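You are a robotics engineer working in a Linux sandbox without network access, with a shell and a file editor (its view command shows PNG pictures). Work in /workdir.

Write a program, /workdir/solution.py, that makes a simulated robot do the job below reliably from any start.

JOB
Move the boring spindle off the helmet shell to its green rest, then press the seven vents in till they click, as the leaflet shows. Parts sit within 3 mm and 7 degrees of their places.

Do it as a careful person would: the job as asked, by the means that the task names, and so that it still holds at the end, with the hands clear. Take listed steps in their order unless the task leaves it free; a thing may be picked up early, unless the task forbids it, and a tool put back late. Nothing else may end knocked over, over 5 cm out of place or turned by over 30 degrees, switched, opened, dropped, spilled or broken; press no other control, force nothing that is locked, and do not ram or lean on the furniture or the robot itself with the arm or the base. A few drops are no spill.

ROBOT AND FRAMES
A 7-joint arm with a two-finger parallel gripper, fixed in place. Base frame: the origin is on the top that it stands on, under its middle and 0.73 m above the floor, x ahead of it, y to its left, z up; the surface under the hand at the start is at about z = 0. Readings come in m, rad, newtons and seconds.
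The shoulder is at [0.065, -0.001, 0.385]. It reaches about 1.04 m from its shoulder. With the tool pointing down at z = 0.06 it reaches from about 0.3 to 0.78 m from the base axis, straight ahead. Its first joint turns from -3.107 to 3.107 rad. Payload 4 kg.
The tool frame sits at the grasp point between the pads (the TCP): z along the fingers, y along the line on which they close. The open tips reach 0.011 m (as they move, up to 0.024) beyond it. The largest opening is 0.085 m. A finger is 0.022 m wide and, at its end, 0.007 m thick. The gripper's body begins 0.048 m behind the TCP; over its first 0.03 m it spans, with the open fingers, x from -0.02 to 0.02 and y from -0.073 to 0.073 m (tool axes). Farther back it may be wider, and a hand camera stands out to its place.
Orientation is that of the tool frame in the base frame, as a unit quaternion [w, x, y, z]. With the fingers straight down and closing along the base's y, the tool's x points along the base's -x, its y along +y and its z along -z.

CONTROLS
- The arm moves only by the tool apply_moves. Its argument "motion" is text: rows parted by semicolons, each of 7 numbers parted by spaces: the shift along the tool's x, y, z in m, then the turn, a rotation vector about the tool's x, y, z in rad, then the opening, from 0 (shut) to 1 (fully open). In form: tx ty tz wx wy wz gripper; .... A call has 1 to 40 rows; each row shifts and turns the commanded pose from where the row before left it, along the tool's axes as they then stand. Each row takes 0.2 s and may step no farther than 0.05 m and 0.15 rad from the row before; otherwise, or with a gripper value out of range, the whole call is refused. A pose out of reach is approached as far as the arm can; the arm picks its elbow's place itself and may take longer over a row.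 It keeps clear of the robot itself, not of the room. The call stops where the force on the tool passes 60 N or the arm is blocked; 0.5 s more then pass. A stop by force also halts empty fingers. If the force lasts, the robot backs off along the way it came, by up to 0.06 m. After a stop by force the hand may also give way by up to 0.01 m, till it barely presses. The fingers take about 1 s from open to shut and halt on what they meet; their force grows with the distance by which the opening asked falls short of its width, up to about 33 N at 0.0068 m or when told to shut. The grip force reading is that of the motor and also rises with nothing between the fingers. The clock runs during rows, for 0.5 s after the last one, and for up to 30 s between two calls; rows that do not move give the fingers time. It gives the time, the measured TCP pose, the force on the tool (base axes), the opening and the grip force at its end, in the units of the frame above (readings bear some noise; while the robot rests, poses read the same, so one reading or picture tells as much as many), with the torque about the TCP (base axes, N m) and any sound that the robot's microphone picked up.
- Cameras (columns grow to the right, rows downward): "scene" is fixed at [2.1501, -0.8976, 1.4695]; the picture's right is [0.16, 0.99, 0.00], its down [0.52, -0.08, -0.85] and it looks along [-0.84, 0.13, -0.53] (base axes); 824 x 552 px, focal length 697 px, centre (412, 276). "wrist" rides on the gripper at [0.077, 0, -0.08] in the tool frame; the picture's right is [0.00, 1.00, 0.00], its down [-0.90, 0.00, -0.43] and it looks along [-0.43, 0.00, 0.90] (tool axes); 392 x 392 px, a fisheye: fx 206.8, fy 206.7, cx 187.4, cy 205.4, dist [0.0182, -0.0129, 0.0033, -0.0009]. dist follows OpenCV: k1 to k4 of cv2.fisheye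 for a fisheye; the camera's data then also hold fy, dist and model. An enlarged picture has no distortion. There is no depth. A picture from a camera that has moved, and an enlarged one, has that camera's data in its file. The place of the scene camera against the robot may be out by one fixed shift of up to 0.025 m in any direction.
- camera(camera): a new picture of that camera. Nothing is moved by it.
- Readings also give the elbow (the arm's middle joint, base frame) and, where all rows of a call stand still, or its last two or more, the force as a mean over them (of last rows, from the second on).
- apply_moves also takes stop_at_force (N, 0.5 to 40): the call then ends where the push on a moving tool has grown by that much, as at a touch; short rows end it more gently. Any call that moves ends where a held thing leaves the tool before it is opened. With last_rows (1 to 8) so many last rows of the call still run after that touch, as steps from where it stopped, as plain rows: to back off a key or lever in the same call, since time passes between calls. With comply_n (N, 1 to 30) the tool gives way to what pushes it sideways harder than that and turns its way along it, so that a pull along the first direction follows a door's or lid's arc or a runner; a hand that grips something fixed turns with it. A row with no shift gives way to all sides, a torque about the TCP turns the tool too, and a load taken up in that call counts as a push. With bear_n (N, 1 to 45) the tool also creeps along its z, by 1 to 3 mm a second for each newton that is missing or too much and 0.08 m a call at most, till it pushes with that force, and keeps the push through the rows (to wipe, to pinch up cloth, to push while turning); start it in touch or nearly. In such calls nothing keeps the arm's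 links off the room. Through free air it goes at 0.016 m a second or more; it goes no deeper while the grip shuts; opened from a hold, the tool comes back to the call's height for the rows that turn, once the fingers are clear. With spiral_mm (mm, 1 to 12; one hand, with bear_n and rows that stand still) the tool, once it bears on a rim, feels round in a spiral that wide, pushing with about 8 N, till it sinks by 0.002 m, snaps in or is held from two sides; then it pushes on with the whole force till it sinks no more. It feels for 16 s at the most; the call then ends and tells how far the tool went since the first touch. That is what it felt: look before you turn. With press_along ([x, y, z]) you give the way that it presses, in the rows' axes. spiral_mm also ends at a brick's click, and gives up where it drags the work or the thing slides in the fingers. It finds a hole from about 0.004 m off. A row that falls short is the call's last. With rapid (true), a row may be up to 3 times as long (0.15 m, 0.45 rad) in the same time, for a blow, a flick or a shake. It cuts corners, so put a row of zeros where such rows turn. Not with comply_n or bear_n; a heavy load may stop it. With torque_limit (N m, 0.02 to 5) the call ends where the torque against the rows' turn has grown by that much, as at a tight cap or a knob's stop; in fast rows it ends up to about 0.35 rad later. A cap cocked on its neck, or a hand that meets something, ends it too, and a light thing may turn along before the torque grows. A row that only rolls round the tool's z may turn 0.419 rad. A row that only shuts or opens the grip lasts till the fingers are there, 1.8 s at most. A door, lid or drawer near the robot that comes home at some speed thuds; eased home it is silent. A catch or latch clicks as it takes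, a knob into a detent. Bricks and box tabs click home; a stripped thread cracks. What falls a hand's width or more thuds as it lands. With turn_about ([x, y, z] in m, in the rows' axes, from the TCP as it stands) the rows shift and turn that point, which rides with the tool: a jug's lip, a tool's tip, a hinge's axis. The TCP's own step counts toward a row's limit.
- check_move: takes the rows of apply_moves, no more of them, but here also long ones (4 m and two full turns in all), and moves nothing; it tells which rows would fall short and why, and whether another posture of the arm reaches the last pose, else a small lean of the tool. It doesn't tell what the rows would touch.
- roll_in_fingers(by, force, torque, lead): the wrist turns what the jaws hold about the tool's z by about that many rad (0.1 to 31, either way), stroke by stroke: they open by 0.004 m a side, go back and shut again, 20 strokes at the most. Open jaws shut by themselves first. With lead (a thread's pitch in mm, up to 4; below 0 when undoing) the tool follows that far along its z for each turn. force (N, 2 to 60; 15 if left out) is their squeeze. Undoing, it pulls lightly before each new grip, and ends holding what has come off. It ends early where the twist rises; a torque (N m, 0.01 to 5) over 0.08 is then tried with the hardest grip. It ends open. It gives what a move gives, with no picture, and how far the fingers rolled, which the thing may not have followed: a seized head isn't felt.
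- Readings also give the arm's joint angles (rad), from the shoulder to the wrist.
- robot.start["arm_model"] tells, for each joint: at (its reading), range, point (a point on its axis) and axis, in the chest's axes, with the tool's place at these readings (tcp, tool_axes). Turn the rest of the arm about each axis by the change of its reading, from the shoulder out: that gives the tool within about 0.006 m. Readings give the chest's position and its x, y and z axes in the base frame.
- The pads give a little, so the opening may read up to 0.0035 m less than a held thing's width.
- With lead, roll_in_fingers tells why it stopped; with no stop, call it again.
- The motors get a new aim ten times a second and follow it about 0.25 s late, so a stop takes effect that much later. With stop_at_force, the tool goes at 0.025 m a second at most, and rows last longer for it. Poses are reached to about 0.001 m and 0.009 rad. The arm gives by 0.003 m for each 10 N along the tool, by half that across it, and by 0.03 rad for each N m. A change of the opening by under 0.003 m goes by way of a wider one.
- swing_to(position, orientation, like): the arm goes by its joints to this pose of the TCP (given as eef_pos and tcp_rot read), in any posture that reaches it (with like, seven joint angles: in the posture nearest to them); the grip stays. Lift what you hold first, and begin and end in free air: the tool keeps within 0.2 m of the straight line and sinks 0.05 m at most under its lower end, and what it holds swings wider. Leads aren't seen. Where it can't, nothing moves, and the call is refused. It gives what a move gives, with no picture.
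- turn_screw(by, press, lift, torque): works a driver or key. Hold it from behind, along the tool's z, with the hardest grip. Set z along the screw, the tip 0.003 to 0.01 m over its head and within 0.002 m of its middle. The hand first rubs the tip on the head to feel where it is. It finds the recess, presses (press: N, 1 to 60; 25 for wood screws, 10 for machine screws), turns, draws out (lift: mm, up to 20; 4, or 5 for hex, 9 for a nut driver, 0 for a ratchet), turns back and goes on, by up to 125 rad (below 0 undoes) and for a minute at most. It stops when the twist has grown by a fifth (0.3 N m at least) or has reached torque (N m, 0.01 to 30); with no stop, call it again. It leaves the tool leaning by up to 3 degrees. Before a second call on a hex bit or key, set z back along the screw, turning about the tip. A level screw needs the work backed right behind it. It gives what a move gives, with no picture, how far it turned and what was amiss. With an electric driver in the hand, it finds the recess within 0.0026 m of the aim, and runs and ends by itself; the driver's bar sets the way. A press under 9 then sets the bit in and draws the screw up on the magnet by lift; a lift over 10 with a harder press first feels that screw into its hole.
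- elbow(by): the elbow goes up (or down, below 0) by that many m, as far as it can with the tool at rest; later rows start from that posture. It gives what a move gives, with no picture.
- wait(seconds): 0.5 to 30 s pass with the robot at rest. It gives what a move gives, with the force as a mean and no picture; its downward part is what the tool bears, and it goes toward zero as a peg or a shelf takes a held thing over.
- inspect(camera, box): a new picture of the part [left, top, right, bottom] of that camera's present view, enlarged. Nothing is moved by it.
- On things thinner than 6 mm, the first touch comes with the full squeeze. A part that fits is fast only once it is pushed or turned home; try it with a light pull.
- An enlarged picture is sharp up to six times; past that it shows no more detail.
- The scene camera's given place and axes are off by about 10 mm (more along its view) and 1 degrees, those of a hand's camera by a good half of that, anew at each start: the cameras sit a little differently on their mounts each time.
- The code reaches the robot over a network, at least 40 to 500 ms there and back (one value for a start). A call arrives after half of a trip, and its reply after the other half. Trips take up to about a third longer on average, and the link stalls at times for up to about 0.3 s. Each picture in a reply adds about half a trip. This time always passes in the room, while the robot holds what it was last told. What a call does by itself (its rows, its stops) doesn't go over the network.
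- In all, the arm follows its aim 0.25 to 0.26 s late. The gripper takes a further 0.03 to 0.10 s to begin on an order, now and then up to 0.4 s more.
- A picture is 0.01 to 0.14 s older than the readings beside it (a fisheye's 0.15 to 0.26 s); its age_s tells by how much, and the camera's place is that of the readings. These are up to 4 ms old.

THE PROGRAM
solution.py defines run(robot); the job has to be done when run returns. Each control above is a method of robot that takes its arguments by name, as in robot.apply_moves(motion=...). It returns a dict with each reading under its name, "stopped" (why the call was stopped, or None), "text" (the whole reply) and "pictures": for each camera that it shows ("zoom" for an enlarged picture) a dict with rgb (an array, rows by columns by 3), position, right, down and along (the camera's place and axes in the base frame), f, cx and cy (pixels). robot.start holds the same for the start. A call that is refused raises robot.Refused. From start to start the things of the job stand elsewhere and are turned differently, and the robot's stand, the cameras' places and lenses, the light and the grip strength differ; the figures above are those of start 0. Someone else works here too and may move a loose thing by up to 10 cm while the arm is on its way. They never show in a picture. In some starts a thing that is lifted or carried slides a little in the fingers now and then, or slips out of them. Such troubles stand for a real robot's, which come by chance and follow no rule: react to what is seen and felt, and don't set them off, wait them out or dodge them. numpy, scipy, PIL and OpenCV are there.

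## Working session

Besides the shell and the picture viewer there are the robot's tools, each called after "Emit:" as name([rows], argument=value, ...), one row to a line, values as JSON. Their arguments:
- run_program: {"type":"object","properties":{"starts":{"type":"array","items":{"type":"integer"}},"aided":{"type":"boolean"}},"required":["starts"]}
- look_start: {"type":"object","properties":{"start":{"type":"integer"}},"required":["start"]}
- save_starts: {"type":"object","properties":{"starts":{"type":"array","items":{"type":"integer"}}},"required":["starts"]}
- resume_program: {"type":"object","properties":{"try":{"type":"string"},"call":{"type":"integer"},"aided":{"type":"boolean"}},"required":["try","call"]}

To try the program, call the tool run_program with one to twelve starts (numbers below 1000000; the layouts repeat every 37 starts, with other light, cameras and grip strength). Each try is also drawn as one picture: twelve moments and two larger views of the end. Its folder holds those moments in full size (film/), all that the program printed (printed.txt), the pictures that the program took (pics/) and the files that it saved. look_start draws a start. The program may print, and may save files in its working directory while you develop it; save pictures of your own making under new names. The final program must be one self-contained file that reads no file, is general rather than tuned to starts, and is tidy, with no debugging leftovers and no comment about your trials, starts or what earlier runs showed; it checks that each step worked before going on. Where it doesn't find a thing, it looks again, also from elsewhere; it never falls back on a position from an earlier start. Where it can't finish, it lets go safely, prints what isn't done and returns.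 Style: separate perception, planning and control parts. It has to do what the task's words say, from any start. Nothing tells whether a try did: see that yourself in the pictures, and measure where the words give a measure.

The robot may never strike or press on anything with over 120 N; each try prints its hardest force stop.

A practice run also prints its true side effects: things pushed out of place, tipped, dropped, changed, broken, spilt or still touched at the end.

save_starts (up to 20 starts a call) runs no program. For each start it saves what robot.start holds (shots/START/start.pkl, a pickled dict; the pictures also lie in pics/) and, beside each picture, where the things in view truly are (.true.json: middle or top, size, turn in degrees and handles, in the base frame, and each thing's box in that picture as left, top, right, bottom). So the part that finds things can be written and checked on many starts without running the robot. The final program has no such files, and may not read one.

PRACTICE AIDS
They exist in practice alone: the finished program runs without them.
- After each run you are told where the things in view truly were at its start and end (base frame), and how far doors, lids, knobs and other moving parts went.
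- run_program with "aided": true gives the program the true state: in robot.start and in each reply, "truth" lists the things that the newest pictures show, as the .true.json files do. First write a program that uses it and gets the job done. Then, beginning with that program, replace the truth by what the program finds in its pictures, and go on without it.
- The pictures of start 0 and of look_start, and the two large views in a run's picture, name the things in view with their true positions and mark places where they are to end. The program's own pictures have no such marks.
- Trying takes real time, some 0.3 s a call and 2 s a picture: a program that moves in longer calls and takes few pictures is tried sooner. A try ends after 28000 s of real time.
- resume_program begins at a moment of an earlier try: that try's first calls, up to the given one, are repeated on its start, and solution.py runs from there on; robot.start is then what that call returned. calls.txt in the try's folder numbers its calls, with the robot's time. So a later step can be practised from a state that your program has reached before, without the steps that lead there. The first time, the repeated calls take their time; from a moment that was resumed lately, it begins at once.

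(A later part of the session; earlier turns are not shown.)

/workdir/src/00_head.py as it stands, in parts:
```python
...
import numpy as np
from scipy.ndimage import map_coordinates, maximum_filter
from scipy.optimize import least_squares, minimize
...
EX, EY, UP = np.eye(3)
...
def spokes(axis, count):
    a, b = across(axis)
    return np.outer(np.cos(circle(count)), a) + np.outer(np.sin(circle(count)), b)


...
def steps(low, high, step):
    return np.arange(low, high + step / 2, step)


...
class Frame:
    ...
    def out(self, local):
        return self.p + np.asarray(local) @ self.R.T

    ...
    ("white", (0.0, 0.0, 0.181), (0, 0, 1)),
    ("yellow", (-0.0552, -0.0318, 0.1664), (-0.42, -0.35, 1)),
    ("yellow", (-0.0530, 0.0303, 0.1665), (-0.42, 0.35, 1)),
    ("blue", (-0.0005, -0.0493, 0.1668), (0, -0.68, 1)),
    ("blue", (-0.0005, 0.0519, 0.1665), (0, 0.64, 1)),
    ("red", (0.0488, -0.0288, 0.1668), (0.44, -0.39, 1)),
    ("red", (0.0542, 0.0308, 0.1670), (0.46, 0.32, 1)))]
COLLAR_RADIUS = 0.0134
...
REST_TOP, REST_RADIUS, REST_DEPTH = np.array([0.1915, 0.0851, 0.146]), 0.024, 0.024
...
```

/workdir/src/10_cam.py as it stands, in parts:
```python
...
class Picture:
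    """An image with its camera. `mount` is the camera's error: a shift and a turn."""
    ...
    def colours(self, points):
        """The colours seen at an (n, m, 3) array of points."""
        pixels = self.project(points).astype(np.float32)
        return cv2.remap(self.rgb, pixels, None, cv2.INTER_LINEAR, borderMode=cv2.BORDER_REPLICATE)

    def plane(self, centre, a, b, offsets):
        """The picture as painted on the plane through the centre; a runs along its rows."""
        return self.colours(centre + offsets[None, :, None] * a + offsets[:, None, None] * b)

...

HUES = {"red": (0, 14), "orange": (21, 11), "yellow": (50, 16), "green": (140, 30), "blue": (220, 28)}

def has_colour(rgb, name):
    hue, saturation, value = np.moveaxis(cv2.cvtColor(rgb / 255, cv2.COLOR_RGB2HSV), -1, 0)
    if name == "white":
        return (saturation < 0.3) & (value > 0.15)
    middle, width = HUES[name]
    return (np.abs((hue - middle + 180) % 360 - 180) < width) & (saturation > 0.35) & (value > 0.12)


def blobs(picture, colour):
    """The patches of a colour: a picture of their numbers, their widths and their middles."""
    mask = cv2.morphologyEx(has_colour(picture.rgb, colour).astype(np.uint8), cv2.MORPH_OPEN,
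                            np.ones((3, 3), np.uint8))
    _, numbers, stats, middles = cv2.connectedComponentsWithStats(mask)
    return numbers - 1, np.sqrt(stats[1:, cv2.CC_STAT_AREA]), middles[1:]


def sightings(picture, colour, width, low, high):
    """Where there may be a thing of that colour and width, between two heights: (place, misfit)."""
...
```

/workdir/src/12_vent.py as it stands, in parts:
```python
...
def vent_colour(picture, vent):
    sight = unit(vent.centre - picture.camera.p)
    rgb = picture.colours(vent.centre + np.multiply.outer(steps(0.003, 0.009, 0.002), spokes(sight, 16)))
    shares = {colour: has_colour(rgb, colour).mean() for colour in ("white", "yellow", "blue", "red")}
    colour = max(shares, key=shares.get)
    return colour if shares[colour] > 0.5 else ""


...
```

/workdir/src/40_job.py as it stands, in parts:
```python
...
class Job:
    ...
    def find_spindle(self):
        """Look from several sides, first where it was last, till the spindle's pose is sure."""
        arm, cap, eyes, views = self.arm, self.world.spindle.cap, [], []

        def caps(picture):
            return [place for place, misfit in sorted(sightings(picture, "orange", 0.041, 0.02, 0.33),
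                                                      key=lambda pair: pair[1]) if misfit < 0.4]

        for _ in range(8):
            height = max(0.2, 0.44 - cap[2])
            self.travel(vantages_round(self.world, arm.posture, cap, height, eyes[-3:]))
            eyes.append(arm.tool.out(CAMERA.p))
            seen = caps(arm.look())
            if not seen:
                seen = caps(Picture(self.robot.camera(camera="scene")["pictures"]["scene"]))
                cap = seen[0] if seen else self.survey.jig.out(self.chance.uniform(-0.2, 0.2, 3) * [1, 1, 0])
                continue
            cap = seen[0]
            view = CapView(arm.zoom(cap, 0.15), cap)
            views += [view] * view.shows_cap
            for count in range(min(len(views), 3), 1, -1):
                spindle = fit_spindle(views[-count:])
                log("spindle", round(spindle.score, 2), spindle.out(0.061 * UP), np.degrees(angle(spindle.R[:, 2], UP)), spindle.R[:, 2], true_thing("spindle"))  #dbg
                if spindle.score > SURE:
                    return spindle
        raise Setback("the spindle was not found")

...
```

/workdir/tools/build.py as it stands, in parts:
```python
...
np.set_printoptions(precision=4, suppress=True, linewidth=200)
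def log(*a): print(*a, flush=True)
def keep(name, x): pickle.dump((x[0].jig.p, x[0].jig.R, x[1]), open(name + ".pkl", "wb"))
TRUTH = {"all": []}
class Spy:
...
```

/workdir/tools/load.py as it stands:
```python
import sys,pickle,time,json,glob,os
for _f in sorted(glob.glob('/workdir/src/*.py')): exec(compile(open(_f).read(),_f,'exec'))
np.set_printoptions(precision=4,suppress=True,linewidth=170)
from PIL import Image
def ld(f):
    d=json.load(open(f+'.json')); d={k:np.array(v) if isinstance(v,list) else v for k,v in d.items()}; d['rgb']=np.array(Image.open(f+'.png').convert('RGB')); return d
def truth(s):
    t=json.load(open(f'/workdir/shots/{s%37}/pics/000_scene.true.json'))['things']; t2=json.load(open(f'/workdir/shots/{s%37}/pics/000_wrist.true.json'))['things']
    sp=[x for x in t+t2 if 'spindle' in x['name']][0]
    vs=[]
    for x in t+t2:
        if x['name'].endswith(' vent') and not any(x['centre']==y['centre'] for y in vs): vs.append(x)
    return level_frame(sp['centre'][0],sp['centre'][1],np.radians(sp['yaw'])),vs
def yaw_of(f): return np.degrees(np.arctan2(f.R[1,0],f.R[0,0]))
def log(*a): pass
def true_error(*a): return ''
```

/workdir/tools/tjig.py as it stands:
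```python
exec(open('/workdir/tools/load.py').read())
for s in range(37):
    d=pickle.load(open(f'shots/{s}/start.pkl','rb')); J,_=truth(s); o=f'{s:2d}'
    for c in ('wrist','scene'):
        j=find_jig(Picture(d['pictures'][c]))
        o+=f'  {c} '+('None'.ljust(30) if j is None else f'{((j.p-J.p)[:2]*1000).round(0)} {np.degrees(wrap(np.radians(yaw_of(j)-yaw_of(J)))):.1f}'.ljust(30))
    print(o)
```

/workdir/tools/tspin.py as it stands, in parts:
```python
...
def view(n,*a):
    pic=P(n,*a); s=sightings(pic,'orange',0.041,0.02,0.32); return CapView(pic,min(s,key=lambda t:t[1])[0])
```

```bash
cd /workdir && python - <<'E'
import re
p='src/40_job.py'; s=open(p).read()
s=s.replace("            views += [view] * view.shows_cap\n","            if view.shows_cap:\n                views.append(view)\n")
open(p,'w').write(s)
p='tools/build.py'; s=open(p).read()
s=s.replace('def log(*a): print(*a, flush=True)','''def log(*a):
    with open("log.txt", "a") as f: print(*a, file=f)
    if str(a[0]).startswith(("SETBACK", "calibrated", "resurvey", "put down")): print(*[str(x)[:70] for x in a[:3]], flush=True)''')
open(p,'w').write(s)
E
python tools/tjig.py; ls runs/015_start27 runs/015_start27/pics; cat runs/015_start27/printed.txt | cut -c1-200
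```

```text
 0  wrist [-14.  -1.] -0.8                scene [-33.  49.] -1.3              
 1  wrist None                            scene [  6. 125.] -4.4              
 2  wrist None                            scene [ 33. -48.] 4.8               
 3  wrist [24. -9.] 4.6                   scene [ 4. 21.] 0.2                 
 4  wrist [-8.  5.] 1.3                   scene [ 27. -56.] 0.9               
 5  wrist None                            scene [14. 27.] 1.0                 
 6  wrist None                            scene [-6. 47.] 1.5                 
 7  wrist [-10.  -8.] 2.7                 scene [ 35. -36.] 0.4               
 8  wrist [-9. -7.] 0.1                   scene [  7. -16.] 2.1               
 9  wrist None                            scene [ 27. -17.] 2.9               
10  wrist None                            scene [ 43. -37.] 4.8               
11  wrist [-18. -23.] 5.3                 scene [ 27. -30.] 0.1               
12  wrist None                            scene [-27. -12.] 0.1               
13  wrist [ -3. -38.] 6.8                 scene [  5. -45.] 6.4               
14  wrist [-18.  -2.] 5.7                 scene [14.  7.] 1.8                 
15  wrist [2. 0.] 0.7                     scene [ 13. -26.] 1.1               
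16  wrist [ -5. -21.] 3.9                 scene [ -0. -20.] 1.8               
17  wrist [-9. 16.] -3.0                  scene [-20.  41.] 2.1               
18  wrist [4. 5.] 1.4                     scene [-13.  33.] -0.4              
19  wrist [10. -9.] 5.3                   scene [23. 26.] 4.2                 
20  wrist None                            scene [ 30. -31.] 6.7               
21  wrist [5. 5.] 1.3                     scene [-46. -13.] -1.9              
22  wrist [-32.   1.] -2.9                scene [-2.  7.] 1.2                 
23  wrist [  1. -15.] 5.5                 scene [-19.  19.] 4.8               
24  wrist [-8. -3.] 3.6                   scene [-10.  22.] -0.2              
25  wrist None                            scene [ -4. -71.] 6.6               
26  wrist None                            scene [-25. -24.] 0.9               
27  wrist None                            scene [-4.  3.] 0.9                 
28  wrist [5. 2.] -0.9                    scene [-52.  -6.] 0.2               
29  wrist [-16.   1.] -1.7                scene [85.  5.] 2.2                 
30  wrist [-11.   1.] -0.3                scene [-43.   0.] -1.0              
31  wrist [  3. -10.] 0.0                 scene None                          
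32  wrist [-5. -2.] 0.0                   scene [-19.  68.] 1.4               
33  wrist [-8.  1.] -0.8                  scene [  1. -42.] 2.5               
34  wrist None                            scene [ 8. -5.] 1.3                 
35  wrist None                            scene [24. 12.] 0.6                 
36  wrist [-6.  5.] -1.2                  scene [-43.  36.] 2.4               
runs/015_start27:
calls.txt
film
film.png
pics
printed.txt
solution.py

runs/015_start27/pics:
000_scene.json
000_scene.png
000_wrist.json
000_wrist.png
003_wrist.json
003_wrist.png
007_wrist.json
007_wrist.png
010_wrist.json
010_wrist.png
014_wrist.json
014_wrist.png
017_wrist.json
017_wrist.png
021_wrist.json
021_wrist.png
024_wrist.json
024_wrist.png
027_wrist.json
027_wrist.png
031_wrist.json
031_wrist.png
035_wrist.json
035_wrist.png
038_wrist.json
038_wrist.png
041_wrist.json
041_wrist.png
045_wrist.json
045_wrist.png
048_wrist.json
048_wrist.png
052_wrist.json
052_wrist.png
055_wrist.json
055_wrist.png
  route 1
   like [-0.5095  0.4747 -0.5     1.0478  0.222   1.6677  2.4352] off 0.01432909669458271
   move [ 0.5397 -0.1185  0.48  ] miss [ 0.1525  0.4929 -0.4   ] F [0.4, 0.2, 0.9] w 0.0851 q [-0.504, 0.489, -0.497, 1.037, 0.229, 1.665, 2.435] t 2.9 
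  route 1
   like [-0.142   0.4163  0.      1.0913  0.      1.634   2.4982] off 0.028
   move [ 0.539  -0.0685  0.48  ] miss [-0.074   0.2989 -0.    ] F [0.2, 0.0, -0.1] w 0.0851 q [-0.161, 0.419, -0.028, 1.089, 0.012, 1.635, 2.491] t 6.3 
  route 1
   like [-0.1864  0.3327  0.      1.2158  0.      1.593   2.5426] off 0.03
   move [ 0.5038 -0.0837  0.48  ] miss [-0.2494 -0.4113  0.8   ] F [-0.3, 0.7, 0.2] w 0.0851 q [-0.209, 0.333, -0.03, 1.213, 0.01, 1.595, 2.538] t 8.9 
  route 1
   like [-0.2707  0.3184  0.      1.2363  0.      1.5869  2.6269] off 0.014
   move [ 0.4898 -0.1193  0.48  ] miss [-0.3535 -0.3336  0.2   ] F [0.3, -0.3, -0.2] w 0.0851 q [-0.284, 0.319, -0.014, 1.234, 0.003, 1.59, 2.627] t 11.4 
  route 1
   like [-0.334   0.3823  0.      1.143   0.      1.6163  2.6902] off 0.00374587829786055
   move [ 0.5049 -0.1544  0.48  ] miss [ 0.1567  0.191  -0.7   ] F [0.7, 0.5, -0.8] w 0.0851 q [-0.337, 0.386, -0.002, 1.141, 0.0, 1.62, 2.691] t 13.8 
  route 1
   like [-0.3372  0.4861  0.      0.9806  0.      1.6749  2.6934] off 0.004126552949059947
   move [ 0.5405 -0.1685  0.48  ] miss [-0.121  -0.0131 -0.6   ] F [0.1, -0.3, 0.1] w 0.0851 q [-0.339, 0.489, 0.0, 0.977, 0.002, 1.679, 2.695] t 16.5 
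  route 1
   like [-0.289   0.572   0.      0.8361  0.      1.7334  2.6452] off 0.006569656353006215
   move [ 0.5756 -0.1533  0.48  ] miss [ 0.0545  0.1971 -0.4   ] F [-0.3, 0.5, -0.1] w 0.0851 q [-0.291, 0.576, -0.005, 0.831, 0.005, 1.74, 2.644] t 19.1 
  route 1
   like [-0.2187  0.5871  0.      0.8099  0.      1.7446  2.5749] off 0.014
   move [ 0.5897 -0.1177  0.48  ] miss [ 0.1585  0.4194 -0.4   ] F [0.1, -0.4, 0.1] w 0.0851 q [-0.225, 0.592, -0.014, 0.805, 0.01, 1.749, 2.571] t 21.5 
SETBACK the jig with the spindle and the rest was not found
  route 1
   like [-0.2421  0.4442  0.      1.0478  0.      1.6496  2.5983] off 0.026
   move [ 0.5397 -0.1185  0.48  ] miss [-0.2475  0.2929  0.4   ] F [-0.6, -0.1, 1.1] w 0.0851 q [-0.258, 0.445, -0.026, 1.045, 0.012, 1.653, 2.592] t 24.4 
  route 1
   like [-0.142   0.4163  0.      1.0913  0.      1.634   2.4982] off 0.047
   move [ 0.539  -0.0685  0.48  ] miss [ 0.326  -0.0011 -0.5   ] F [-0.1, -0.1, 0.8] w 0.0851 q [-0.169, 0.421, -0.047, 1.087, 0.023, 1.637, 2.485] t 26.9 
  route 1
   like [-0.1864  0.3327  0.      1.2158  0.      1.593   2.5426] off 0.002843656659027971
   move [ 0.5038 -0.0837  0.48  ] miss [0.0506 0.1887 0.4   ] F [-1.0, 0.9, 0.0] w 0.0851 q [-0.188, 0.333, 0.0, 1.213, 0.0, 1.595, 2.545] t 29.5 
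  route 1
   like [-0.2707  0.3184  0.      1.2363  0.      1.5869  2.6269] off 0.016
   move [ 0.4898 -0.1193  0.48  ] miss [-0.5535 -0.3336  0.1   ] F [0.0, -0.9, -0.1] w 0.0851 q [-0.265, 0.319, 0.016, 1.236, -0.005, 1.59, 2.634] t 31.9 
  route 1
   like [-0.334   0.3823  0.      1.143   0.      1.6163  2.6902] off 0.028
   move [ 0.5049 -0.1544  0.48  ] miss [-0.2433 -1.009   0.3   ] F [-1.3, -0.1, -0.5] w 0.0851 q [-0.321, 0.386, 0.028, 1.138, -0.01, 1.621, 2.702] t 34.4 
  route 1
   like [-0.3372  0.4861  0.      0.9806  0.      1.6749  2.6934] off 0.028
   move [ 0.5405 -0.1685  0.48  ] miss [ 0.079   0.2869 -0.    ] F [0.7, 0.6, -0.9] w 0.0851 q [-0.325, 0.489, 0.028, 0.976, -0.012, 1.681, 2.704] t 37.0 
  route 1
   like [-0.289   0.572   0.      0.8361  0.      1.7334  2.6452] off 0.023
   move [ 0.5756 -0.1533  0.48  ] miss [ 0.2545  0.3971 -0.1   ] F [0.4, -0.7, 1.0] w 0.0851 q [-0.279, 0.576, 0.023, 0.831, -0.01, 1.74, 2.653] t 39.6 
  route 1
   like [-0.2187  0.5871  0.      0.8099  0.      1.7446  2.5749] off 0.014
   move [ 0.5897 -0.1177  0.48  ] miss [-0.1415  0.2194 -0.8   ] F [0.3, 0.6, 0.1] w 0.0851 q [-0.215, 0.59, 0.014, 0.808, -0.005, 1.749, 2.58] t 42.1 
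SETBACK the jig with the spindle and the rest was not found
Stopped, as the jig with the spindle and the rest was not found. Not done: spindle to its rest, white vent, yellow vent, yellow vent, blue vent, blue vent, red vent, red vent.
   move [ 0.5897 -0.1177  0.54  ] miss [0.8585 0.5194 0.1   ] F [0.0, 0.3, -0.1] w 0.0851 q [-0.216, 0.665, 0.012, 0.468, -0.007, 2.011, 2.578] t 46.4 
```

```bash
cd /workdir && cat > /tmp/a.py <<'E'
exec(open('/workdir/tools/load.py').read())
ims=[]
for n in ('003','007'):
    p=Picture(ld(f'runs/015_start27/pics/{n}_wrist'))
    print(sightings(p,'orange',0.044,0.307,0.307), sightings(p,'green',0.04,0.138,0.138))
    m=np.dstack([has_colour(p.rgb,'orange'),has_colour(p.rgb,'green'),has_colour(p.rgb,'red')])*255
    ims.append(np.r_[p.rgb,m])
    J,_=truth(27)
    for pt in ([0,0,0.319],REST_TOP+[0.017,0,0]):
        c=p.colours(J.out(pt)[None,None]); print(c, cv2.cvtColor(c/255,cv2.COLOR_RGB2HSV))
Image.fromarray(np.concatenate(ims,1).astype(np.uint8)).resize((1176,1176)).save('view/a.png')
E
python /tmp/a.py
```

```text
[] [(array([ 0.6456, -0.0647,  0.138 ]), np.float64(0.014938307840910093))]
[[[254.8828 253.2031 212.1328]]] [[[57.6425  0.1677  0.9995]]]
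[[[142.7266 237.4961 166.8711]]] [[[135.2863   0.399    0.9314]]]
[] [(array([ 0.645 , -0.0631,  0.138 ]), np.float64(0.009780687744259024))]
[[[254.125  254.2891 208.6016]]] [[[60.2155  0.1797  0.9972]]]
[[[154.2266 233.5605 176.1641]]] [[[136.5912   0.3397   0.9159]]]
```

View /workdir/view/a.png

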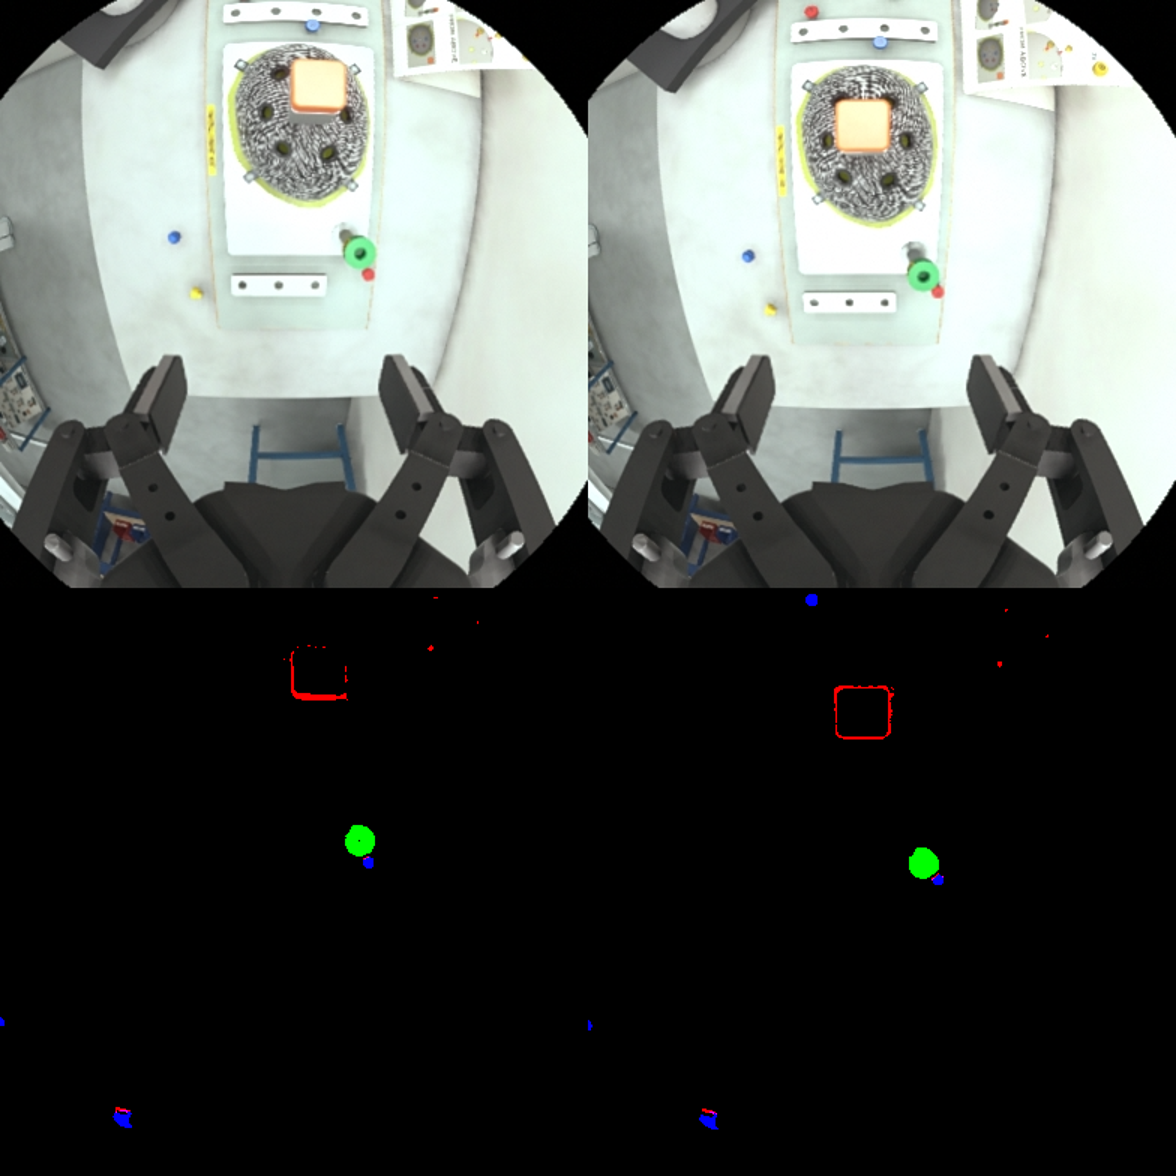

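```bash
cd /workdir && cat > /tmp/a.py <<'E'
exec(open('/workdir/tools/load.py').read())
p=Picture(ld(f'runs/015_start27/pics/007_wrist'))
print(p.rgb[66:104:3,166:204:6].astype(int).reshape(13,-1))
h=cv2.cvtColor(p.rgb/255,cv2.COLOR_RGB2HSV)
print(h[84,184], h[184,218], h[184,230])
for f in sorted(glob.glob('runs/015_*/pics/00[2-4]_wrist.png')):
    p=Picture(ld(f[:-4])); s=sightings(p,'orange',0.044,0.307,0.307)
    if s:
        pt=min(s,key=lambda a:a[1])[0]; c=np.median(p.colours(pt+0.008*spokes(UP,8)[None]),1)[None]; print(f,c,cv2.cvtColor(c/255,cv2.COLOR_RGB2HSV), np.median(p.rgb[50:200,100:300].reshape(-1,3),0))
E
python /tmp/a.py; cat runs/015_start27/pics/007_wrist.json; ls shots | wc -l; cat shots/0/pics/000_wrist.true.json | head -c 1500
```

```text
[[ 62  36  23 172 128  89 210 167 127 214 171 129 220 173 132 195 146 101  55  44  32]
 [239 190 138 255 254 205 255 254 207 255 253 207 255 255 209 255 254 204  94  70  36]
 [254 214 155 255 255 208 255 255 211 255 255 211 255 255 211 255 255 210 119  83  61]
 [252 211 149 254 252 204 255 255 210 254 254 209 255 255 211 255 255 209 199 172 154]
 [251 212 152 253 251 202 255 255 208 255 255 211 255 255 211 255 255 210 164 132 115]
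 [250 210 153 254 248 202 254 250 202 255 253 208 255 255 210 255 255 210 133  99  82]
 [247 207 153 254 248 201 255 250 203 255 250 204 255 253 209 255 250 204 130  95  79]
 [249 207 152 255 247 199 255 249 201 255 250 203 255 251 206 255 248 201 226 202 188]
 [246 206 149 255 247 196 254 246 198 255 247 201 255 249 202 255 247 199 147 121 104]
 [247 199 139 255 241 189 255 246 197 255 245 196 255 245 196 255 244 194 156 130 115]
 [242 187 129 255 235 179 255 242 189 255 242 189 255 242 190 255 243 188 144 124 110]
 [177 141 117 245 187 126 242 180 122 241 181 121 240 177 119 232 175 120 173 168 163]
 [199 199 195 203 191 176 196 184 172 178 165 152 169 157 144 173 165 154 147 145 141]]
[54.1176  0.2     1.    ] [136.5138   0.4619   0.9255] [137.0732   0.498    0.9686]
runs/015_start0/pics/003_wrist.png [[[86.5283 49.0586 31.4688]]] [[[19.1681  0.6363  0.3393]]] [193. 197. 174.]
runs/015_start1/pics/003_wrist.png [[[237.6982 185.2617 130.7402]]] [[[30.5848  0.45    0.9321]]] [177. 186. 175.]
runs/015_start10/pics/004_wrist.png [[[254.6631 180.7393 124.0288]]] [[[26.047   0.513   0.9987]]] [207. 223. 219.]
runs/015_start14/pics/003_wrist.png [[[243.2061 199.875  149.9688]]] [[[32.1156  0.3834  0.9537]]] [194. 200. 190.]
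runs/015_start2/pics/003_wrist.png [[[254.4688 195.6846 128.3789]]] [[[32.0275  0.4955  0.9979]]] [212. 225. 216.]
runs/015_start21/pics/004_wrist.png [[[251.4072 192.9258 131.2852]]] [[[30.789   0.4778  0.9859]]] [193. 198. 180.]
runs/015_start28/pics/003_wrist.png [[[224.8037 158.2812 111.1318]]] [[[24.8871  0.5056  0.8816]]] [171. 174. 172.]
{"position": [0.4851, -0.0139, 0.5597], "right": [0.7065, 0.7077, -0.0021], "down": [0.6396, -0.6375, 0.4295], "along": [0.3026, -0.3048, -0.9031], "f": 206.8, "cx": 187.4, "cy": 205.4, "fy": 206.7, "dist": [0.0182, -0.0129, 0.0033, -0.0009], "model": "fisheye", "age_s": 0.212}37
{"time_s": 0.0, "things": [{"name": "boring spindle", "centre": [0.263, 0.327, 0.242], "size": [0.044, 0.044, 0.154], "yaw": 0.0, "tilt": 0, "foot_top_z": [0.165, 0.319], "box": [148, 229, 180, 293]}, {"name": "red vent", "centre": [0.139, 0.166, 0.021], "size": [0.024, 0.024, 0.022], "yaw": 98.0, "tilt": 0, "foot_top_z": [0.01, 0.032]}, {"name": "blue vent", "centre": [0.494, 0.124, 0.011], "size": [0.024, 0.024, 0.022], "yaw": -45.0, "tilt": 0, "foot_top_z": [0.0, 0.022], "box": [115, 259, 122, 266]}, {"name": "yellow vent", "centre": [-0.024, 0.314, 0.021], "size": [0.024, 0.024, 0.022], "yaw": 48.0, "tilt": 0, "foot_top_z": [0.01, 0.032], "box": [162, 91, 172, 101]}, {"name": "yellow vent", "centre": [0.608, 0.359, 0.021], "size": [0.024, 0.024, 0.022], "yaw": -16.0, "tilt": 0, "foot_top_z": [0.01, 0.032]}, {"name": "blue vent", "centre": [0.214, 0.496, 0.011], "size": [0.024, 0.024, 0.022], "yaw": -14.0, "tilt": 0, "foot_top_z": [0.0, 0.022], "box": [230, 183, 240, 192]}, {"name": "red vent", "centre": [0.585, 0.26, 0.022], "size": [0.024, 0.024, 0.022], "yaw": -93.0, "tilt": 12, "foot_top_z": [0.009, 0.035]}, {"name": "white vent", "centre": [-0.051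, 0.243, 0.021], "size": [0.024, 0.024, 0.022], "yaw": -94.0, "tilt": 0, "foot_top_z": [0.01, 0.032], "box": [132, 81, 143, 92]}, {"name": "helmet shell jig", "centre": [0.297, 0.328, 0.095], "size": [0.395, 0.26, 0.171], "yaw": 0.0, "tilt": 0, "foot_top_z": [0.01, 0.181], "box": [124, 145, 223, 290]}]}
```

```bash
cd /workdir && cat > /tmp/a.py <<'E'
exec(open('/workdir/tools/load.py').read())
ims=[np.array(Image.open(f'shots/{s}/pics/000_wrist.png').convert('RGB'))[:290,30:350] for s in range(37)]+[np.zeros((290,320,3),np.uint8)]*3
Image.fromarray(np.concatenate([np.concatenate(ims[i:i+8],1) for i in range(0,40,8)],0)).resize((2000,1133)).save('view/a.png')
E
python /tmp/a.py
```

```text
(no output)
```

View /workdir/view/a.png

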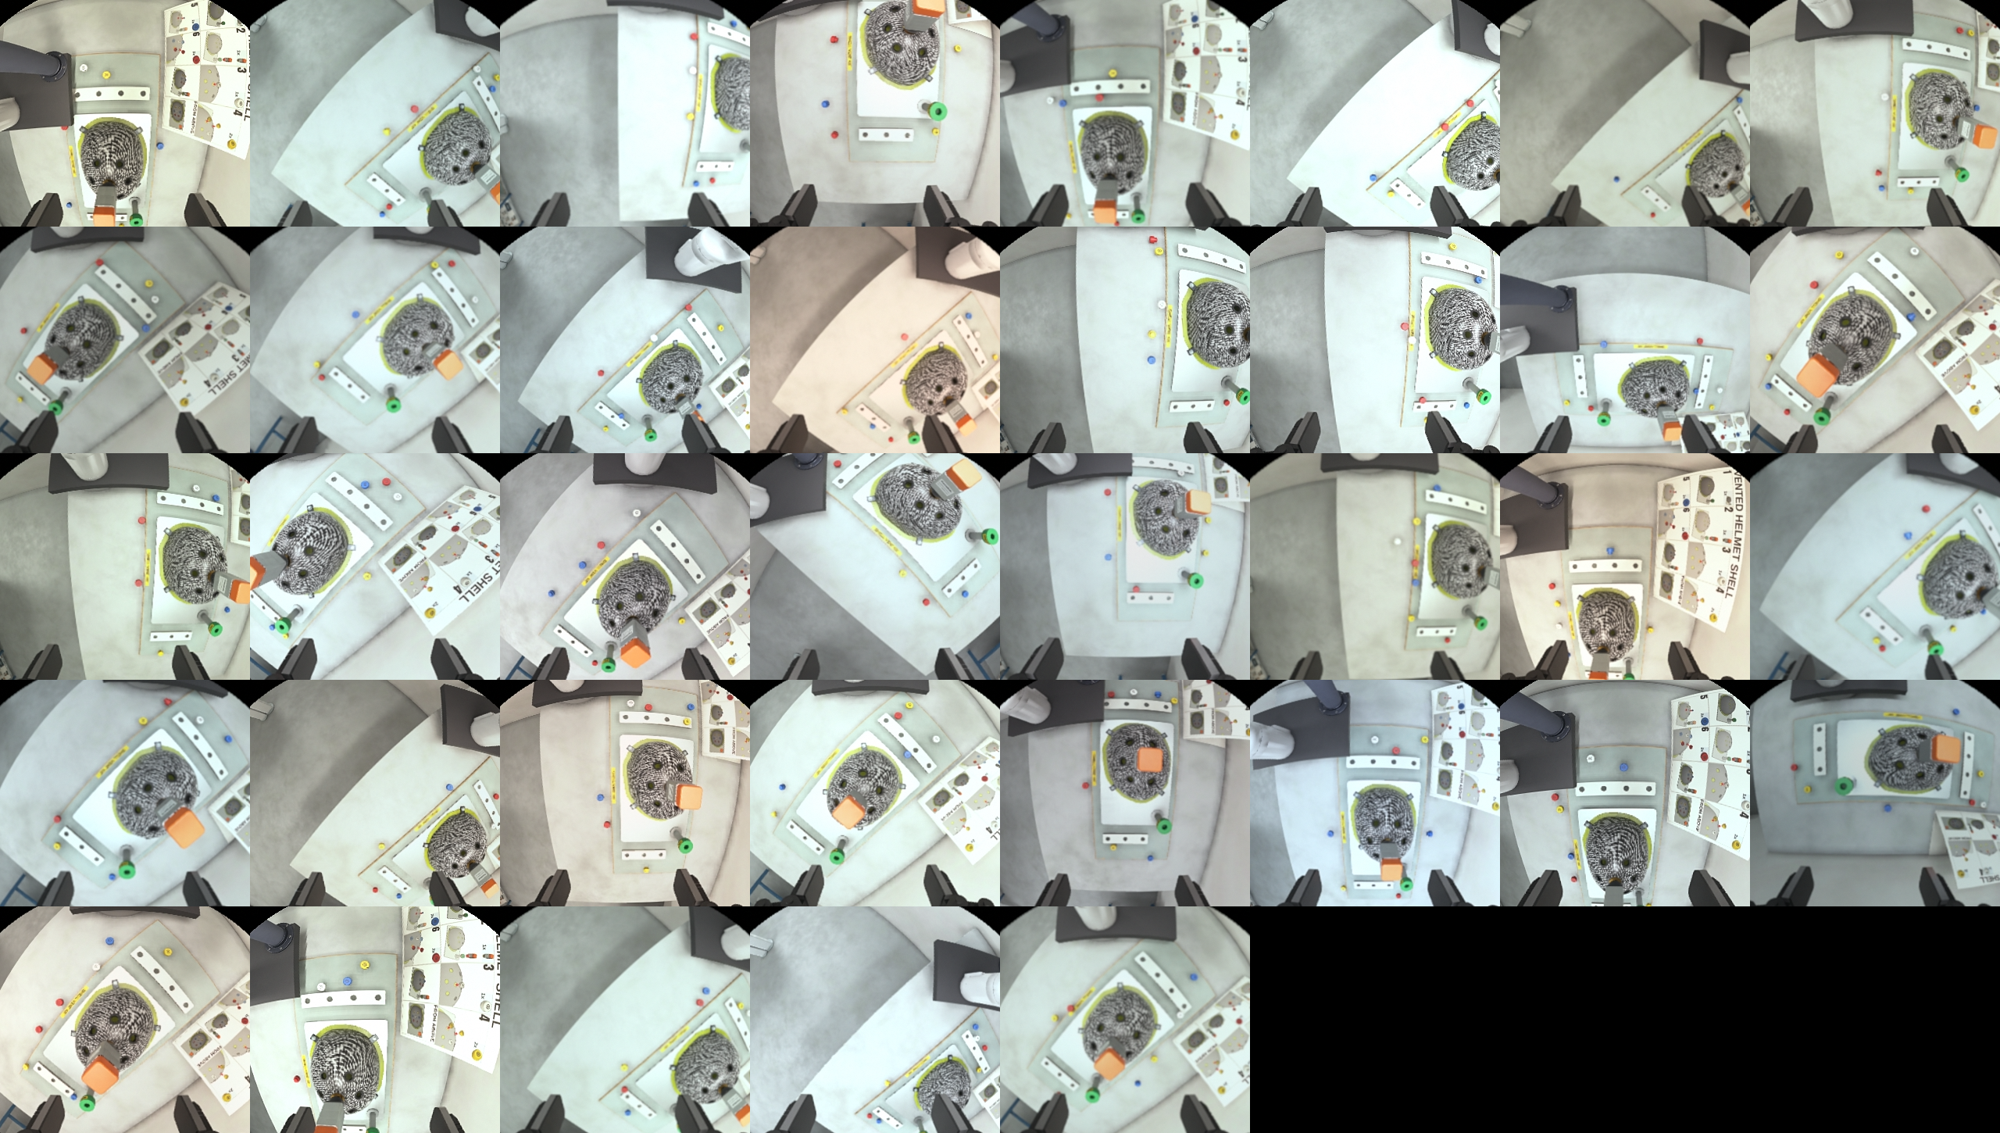

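```bash
cd /workdir && python - <<'E'
p='src/10_cam.py'; s=open(p).read()
a=s.index('HUES = {'); b=s.index('def blobs(')
s=s[:a]+'''HUES = {"red": (-16, 12), "orange": (10, 40), "yellow": (36, 72), "green": (110, 170), "blue": (185, 250)}


def has_colour(rgb, name):
    """Which of the balanced colours are of that name. Glare pales them and turns orange yellow."""
    hue, saturation, value = np.moveaxis(cv2.cvtColor(rgb / 255, cv2.COLOR_RGB2HSV), -1, 0)
    glare = value > 0.97
    coloured = saturation > np.where(glare, 0.12, 0.25)
    if name == "white":
        return ~coloured & (value > 0.15)
    low, high = HUES[name]
    return coloured & (value > 0.12) & ((hue - low) % 360 < high - low + 23 * glare * (name == "orange"))


'''+s[b:]
s=s.replace('''    mask = cv2.morphologyEx(has_colour(picture.rgb, colour).astype(np.uint8), cv2.MORPH_OPEN,
                            np.ones((3, 3), np.uint8))
''','''    mask = has_colour(picture.balanced(picture.rgb), colour).astype(np.uint8)
    mask = cv2.morphologyEx(mask, cv2.MORPH_OPEN, np.ones((3, 3), np.uint8))
''')
s=s.replace('''    def plane(self, centre''','''    def balanced(self, rgb):
        """Colours without the cast that the picture's grey things have."""
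        samples = self.rgb[::6, ::6].reshape(-1, 3)
        top = samples.max(1)
        greys = np.r_[samples[(top > 40) & (top < 250) & (samples.min(1) > 0.68 * top)], [(1, 1, 1)]]
        cast = np.median(greys / greys.max(1, keepdims=True), 0)
        return np.minimum(rgb / cast, 255).astype(np.float32)

    def plane(self, centre''')
open(p,'w').write(s)
p='src/12_vent.py'; s=open(p).read()
s=s.replace('''    rgb = picture.colours(vent.centre + np.multiply.outer(steps(0.003, 0.009, 0.002), spokes(sight, 16)))
''','''    rings = np.multiply.outer(steps(0.003, 0.009, 0.002), spokes(sight, 16))
    rgb = picture.balanced(picture.colours(vent.centre + rings))
''')
open(p,'w').write(s)
E
python tools/tjig.py | awk '{printf "%s%s",$0,(NR%2?" | ":"\n")}' | tr -s ' '; cat > /tmp/a.py <<'E'
exec(open('/workdir/tools/load.py').read())
ims=[]
fs=[f'runs/015_start27/pics/007_wrist.png','runs/015_start27/pics/003_wrist.png','runs/015_start14/pics/003_wrist.png']+[f'shots/{s}/pics/000_wrist.png' for s in (11,22,5,13,17,29,26,31,0)]
for f in fs:
    p=Picture(ld(f[:-4])); b=p.balanced(p.rgb)
    m=np.zeros_like(b)+128
    for c,v in (('white',(200,200,200)),('yellow',(255,255,0)),('orange',(255,128,0)),('red',(255,0,0)),('green',(0,200,0)),('blue',(0,0,255))): m[has_colour(b,c)]=v
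    ims.append(np.r_[b[:290,30:350],m[:290,30:350]])
Image.fromarray(np.concatenate([np.concatenate(ims[:6],1),np.concatenate(ims[6:],1)],0).astype(np.uint8)).save('view/a.png')
E
python /tmp/a.py
```

```text
 0 wrist [ 4. -2.] 1.3 scene [-35. 49.] -1.3 | 1 wrist None scene [ 6. 126.] -4.5 
 2 wrist None scene [ 32. -46.] 4.6 | 3 wrist [17. -3.] 2.3 scene [ 4. 20.] 0.5 
 4 wrist [-7. 4.] 1.7 scene [ 28. -56.] 0.8 | 5 wrist None scene [16. 27.] 0.7 
 6 wrist None scene [-7. 48.] 1.1 | 7 wrist [-5. 1.] 1.4 scene [ 35. -36.] 0.4 
 8 wrist [-9. -7.] -0.0 scene [ 7. -16.] 2.0 | 9 wrist [-6. 3.] 0.5 scene [ 28. -16.] 2.6 
10 wrist None scene [ 43. -36.] 4.9 | 11 wrist [-4. -9.] 1.3 scene [ 27. -30.] 0.1 
12 wrist None scene [-26. -12.] -0.2 | 13 wrist [ -1. -20.] 3.1 scene [ -5. -36.] 2.9 
14 wrist [-5. 4.] 2.0 scene [14. 8.] 1.5 | 15 wrist [ 2. -0.] 0.8 scene [ 13. -26.] 1.0 
16 wrist [-0. -5.] 0.9 scene [ -0. -20.] 1.9 | 17 wrist [-7. 1.] 0.3 scene [-22. 54.] -0.8 
18 wrist [4. 5.] 1.6 scene [-13. 33.] -0.5 | 19 wrist [-3. 4.] 1.3 scene [11. 27.] 1.3 
20 wrist [-1. -9.] 4.6 scene [ 21. -20.] 3.0 | 21 wrist [5. 4.] 1.6 scene [-48. -11.] -2.6 
22 wrist [-17. -1.] -0.9 scene [-3. 8.] 0.3 | 23 wrist [7. 0.] 1.5 scene [-16. 31.] 2.1 
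24 wrist [0. 5.] 0.9 scene [-12. 26.] -1.0 | 25 wrist None scene [ -4. -61.] 4.7 
26 wrist [ 2. -5.] 1.4 scene [-25. -24.] 1.0 | 27 wrist [-2. 3.] 0.3 scene [-4. 5.] 0.5 
28 wrist [6. 1.] -0.7 scene [-52. -5.] 0.2 | 29 wrist [1. 1.] -0.0 scene [85. 5.] 2.6 
30 wrist [5. 0.] 1.8 scene [-42. 1.] -0.7 | 31 wrist [ 3. -10.] -0.1 scene None 
32 wrist [-5. -2.] -0.0 scene [-19. 67.] 1.4 | 33 wrist [ 7. -4.] 2.0 scene [ 0. -42.] 2.4 
34 wrist None scene [ 7. -5.] 0.8 | 35 wrist None scene [23. 14.] 0.4 
36 wrist [-6. 2.] -0.4 scene [-43. 38.] 2.1 | 
```

View /workdir/view/a.png

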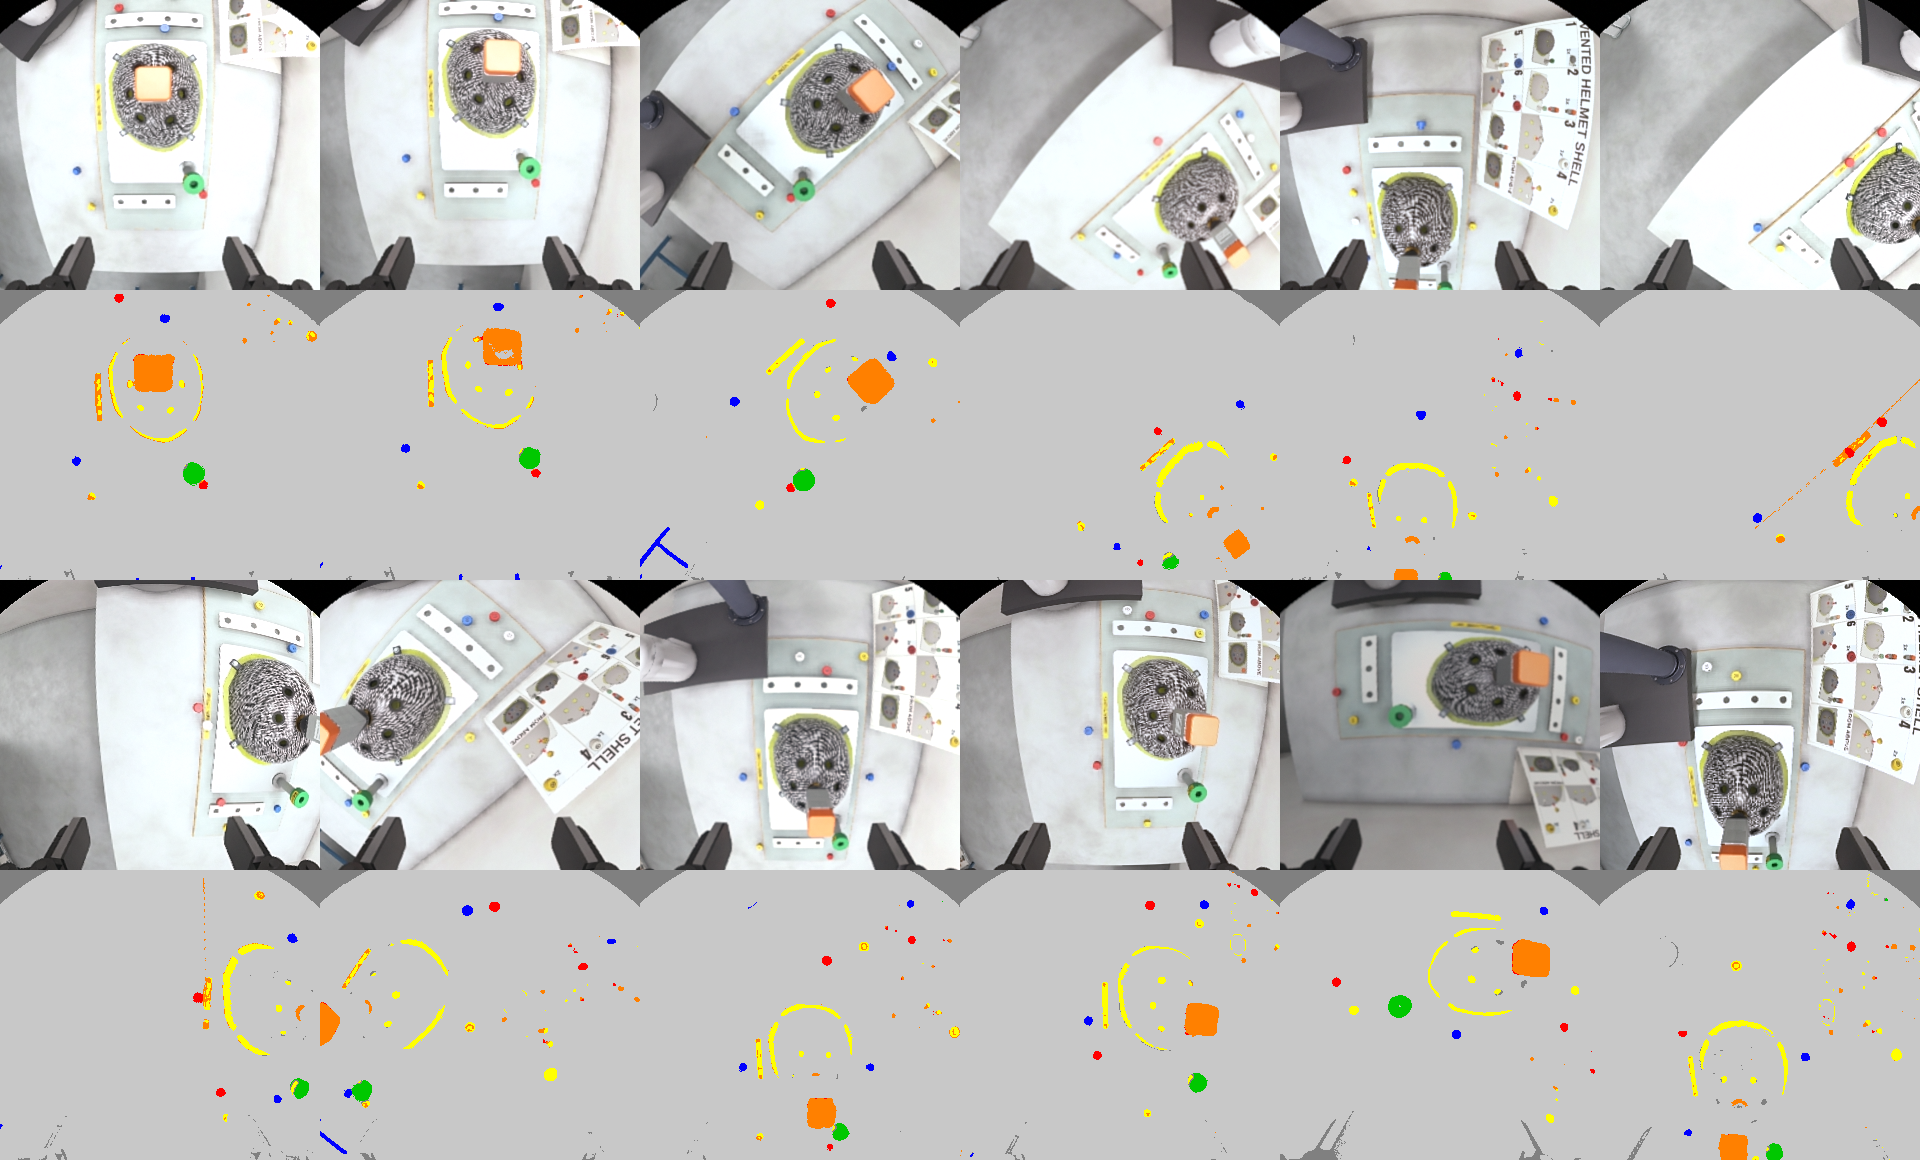

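```bash
cd /workdir && python - <<'E'
p='src/10_cam.py'; s=open(p).read()
s=s.replace('''    low, high = HUES[name]
    return coloured & (value > 0.12) & ((hue - low) % 360 < high - low + 23 * glare * (name == "orange"))
''','''    low, high = HUES[name]
    if name == "orange":
        high = np.where(glare & (saturation < 0.36), 63, high)
    return coloured & (value > 0.12) & ((hue - low) % 360 < high - low)
''')
s=s.replace('''    mask = has_colour(picture.balanced(picture.rgb), colour).astype(np.uint8)
''','''    mask = binary_fill_holes(has_colour(picture.balanced(picture.rgb), colour)).astype(np.uint8)
''')
open(p,'w').write(s)
p='src/00_head.py'; s=open(p).read()
s=s.replace("import map_coordinates","import binary_fill_holes, map_coordinates")
for a,b in (("-0.0552, -0.0318, 0.1664","-0.0547, -0.0315, 0.1667"),("-0.0530, 0.0303, 0.1665","-0.0525, 0.0296, 0.1670"),("-0.0005, -0.0493, 0.1668","-0.0005, -0.0491, 0.1669"),("-0.0005, 0.0519, 0.1665","-0.0002, 0.0518, 0.1666"),("0.0488, -0.0288, 0.1668","0.0484, -0.0283, 0.1671"),("0.0542, 0.0308, 0.1670","0.0537, 0.0303, 0.1673")):
    assert a in s; s=s.replace(a,b)
open(p,'w').write(s)
E
grep -h calibrated runs/015_*/printed.txt | cut -c1-330; python tools/tjig.py | grep -c None; python tools/build.py
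```

```text
calibrated [0.2627 0.3266 0.    ] -0.017087402466359695 [-0.0012  0.0022  0.0119  0.0031  0.0002 -0.0001] [-0.0001  0.0011 -0.0002  0.0008  0.0002  0.0008 -0.0003 -0.0004  0.0006  0.0009  0.0004  0.0004  0.0016 -0.0008  0.0017 -0.0002  0.0009 -0.0009] 25 0.0001372676230136427 1.0
calibrated [ 0.4883 -0.0247  0.    ] -44.993140804902716 [ 0.0024 -0.0037  0.0066  0.0047  0.0039  0.0099] [ 0.0002  0.0008  0.0002  0.0011  0.0002  0.0002 -0.0004  0.      0.0002  0.0005 -0.0002  0.0006  0.0014 -0.0007  0.0008 -0.0002  0.0004 -0.0007] 34 0.000170772238626844 1.0
calibrated [ 0.4878 -0.0249  0.    ] -44.90714178392645 [-0.0028  0.0027 -0.0024 -0.0028 -0.0069  0.0101] [ 0.0001  0.0004  0.0005  0.001   0.0001  0.0003 -0.0003  0.0005 -0.0002  0.0006 -0.0003  0.0008  0.0011 -0.0006  0.0004 -0.0001 -0.0001 -0.0005] 35 0.00013713865201184184 1.0
calibrated [0.2768 0.4882 0.    ] -89.95694932551153 [-0.0031  0.0031 -0.0017  0.0046  0.0004  0.005 ] [ 0.0002  0.0006  0.0002  0.001  -0.0001  0.0002 -0.0004  0.0002  0.0001  0.0006 -0.0002  0.0007  0.0011 -0.0007  0.0004  0.0001  0.     -0.0003] 38 0.00017886268670548784 1.0
calibrated [0.0955 0.4883 0.    ] 45.03702618250231 [-0.0033 -0.0004  0.0055  0.0066 -0.0002  0.0046] [ 0.0001  0.0008  0.      0.001   0.      0.0004 -0.0003  0.0001  0.0003  0.0006 -0.0001  0.0005  0.001  -0.0282  0.0012 -0.      0.0003 -0.0006] 23 9.698243566182251e-05 1.0
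calibrated [0.3628 0.3274 0.    ] 0.07371226190655952 [-0.0039  0.0014  0.0082 -0.0014 -0.0085 -0.0028] [ 0.0001  0.001  -0.0003  0.0012  0.0002  0.0004 -0.0005 -0.0002  0.0004  0.0006 -0.0002  0.0004  0.0016 -0.0014  0.0006 -0.0005  0.0002 -0.0007] 32 0.00011043704658358371 1.0
calibrated [0.4126 0.3276 0.    ] 0.022399253175002045 [-0.0029 -0.005  -0.002  -0.0011 -0.003  -0.0012] [ 0.0001  0.0003  0.0002  0.0007 -0.0005  0.0001 -0.      0.0001 -0.0002  0.0009  0.0001  0.001   0.0013 -0.0006  0.0005  0.0007  0.0003 -0.0002] 31 6.610712956347552e-05 1.0
calibrated [0.4176 0.0453 0.    ] -44.971388964722394 [ 0.0025 -0.0057  0.0003  0.0069 -0.      0.002 ] [ 0.      0.0006  0.0002  0.0008 -0.0004  0.0003 -0.0003  0.      0.0002  0.0007 -0.0001  0.0007  0.0014 -0.0007  0.0009  0.0003  0.0004 -0.0003] 32 0.00010899061999799375 1.0
calibrated [0.2625 0.3273 0.    ] -0.03454246299962788 [-0.001  -0.0028 -0.007   0.0024  0.0052 -0.0135] [ 0.0002  0.0005  0.0005  0.0009 -0.0001  0.     -0.      0.0003 -0.0003  0.0005  0.      0.0012  0.0011 -0.0007  0.0005  0.0002 -0.     -0.0005] 27 7.737610320396291e-05 1.0
calibrated [0.2635 0.3269 0.    ] 0.007172038223493033 [ 0.002   0.0048 -0.0067  0.0071 -0.0011 -0.0081] [ 0.0001  0.0007  0.0003  0.001  -0.0001  0.0004 -0.0001  0.0003 -0.0001  0.0007 -0.      0.001   0.0013 -0.0007  0.0008 -0.      0.0002 -0.0002] 24 7.345695330049896e-05 1.0
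calibrated [0.453 0.011 0.   ] -45.00830054104337 [-0.003   0.0032 -0.0041 -0.003   0.0014  0.0053] [ 0.0002  0.0003  0.0005  0.001  -0.      0.     -0.0001  0.0005 -0.0002  0.0005 -0.0002  0.0009  0.001  -0.0003  0.0007  0.0001  0.     -0.0004] 33 0.00014034917013748633 1.0
10
2025 lines
```

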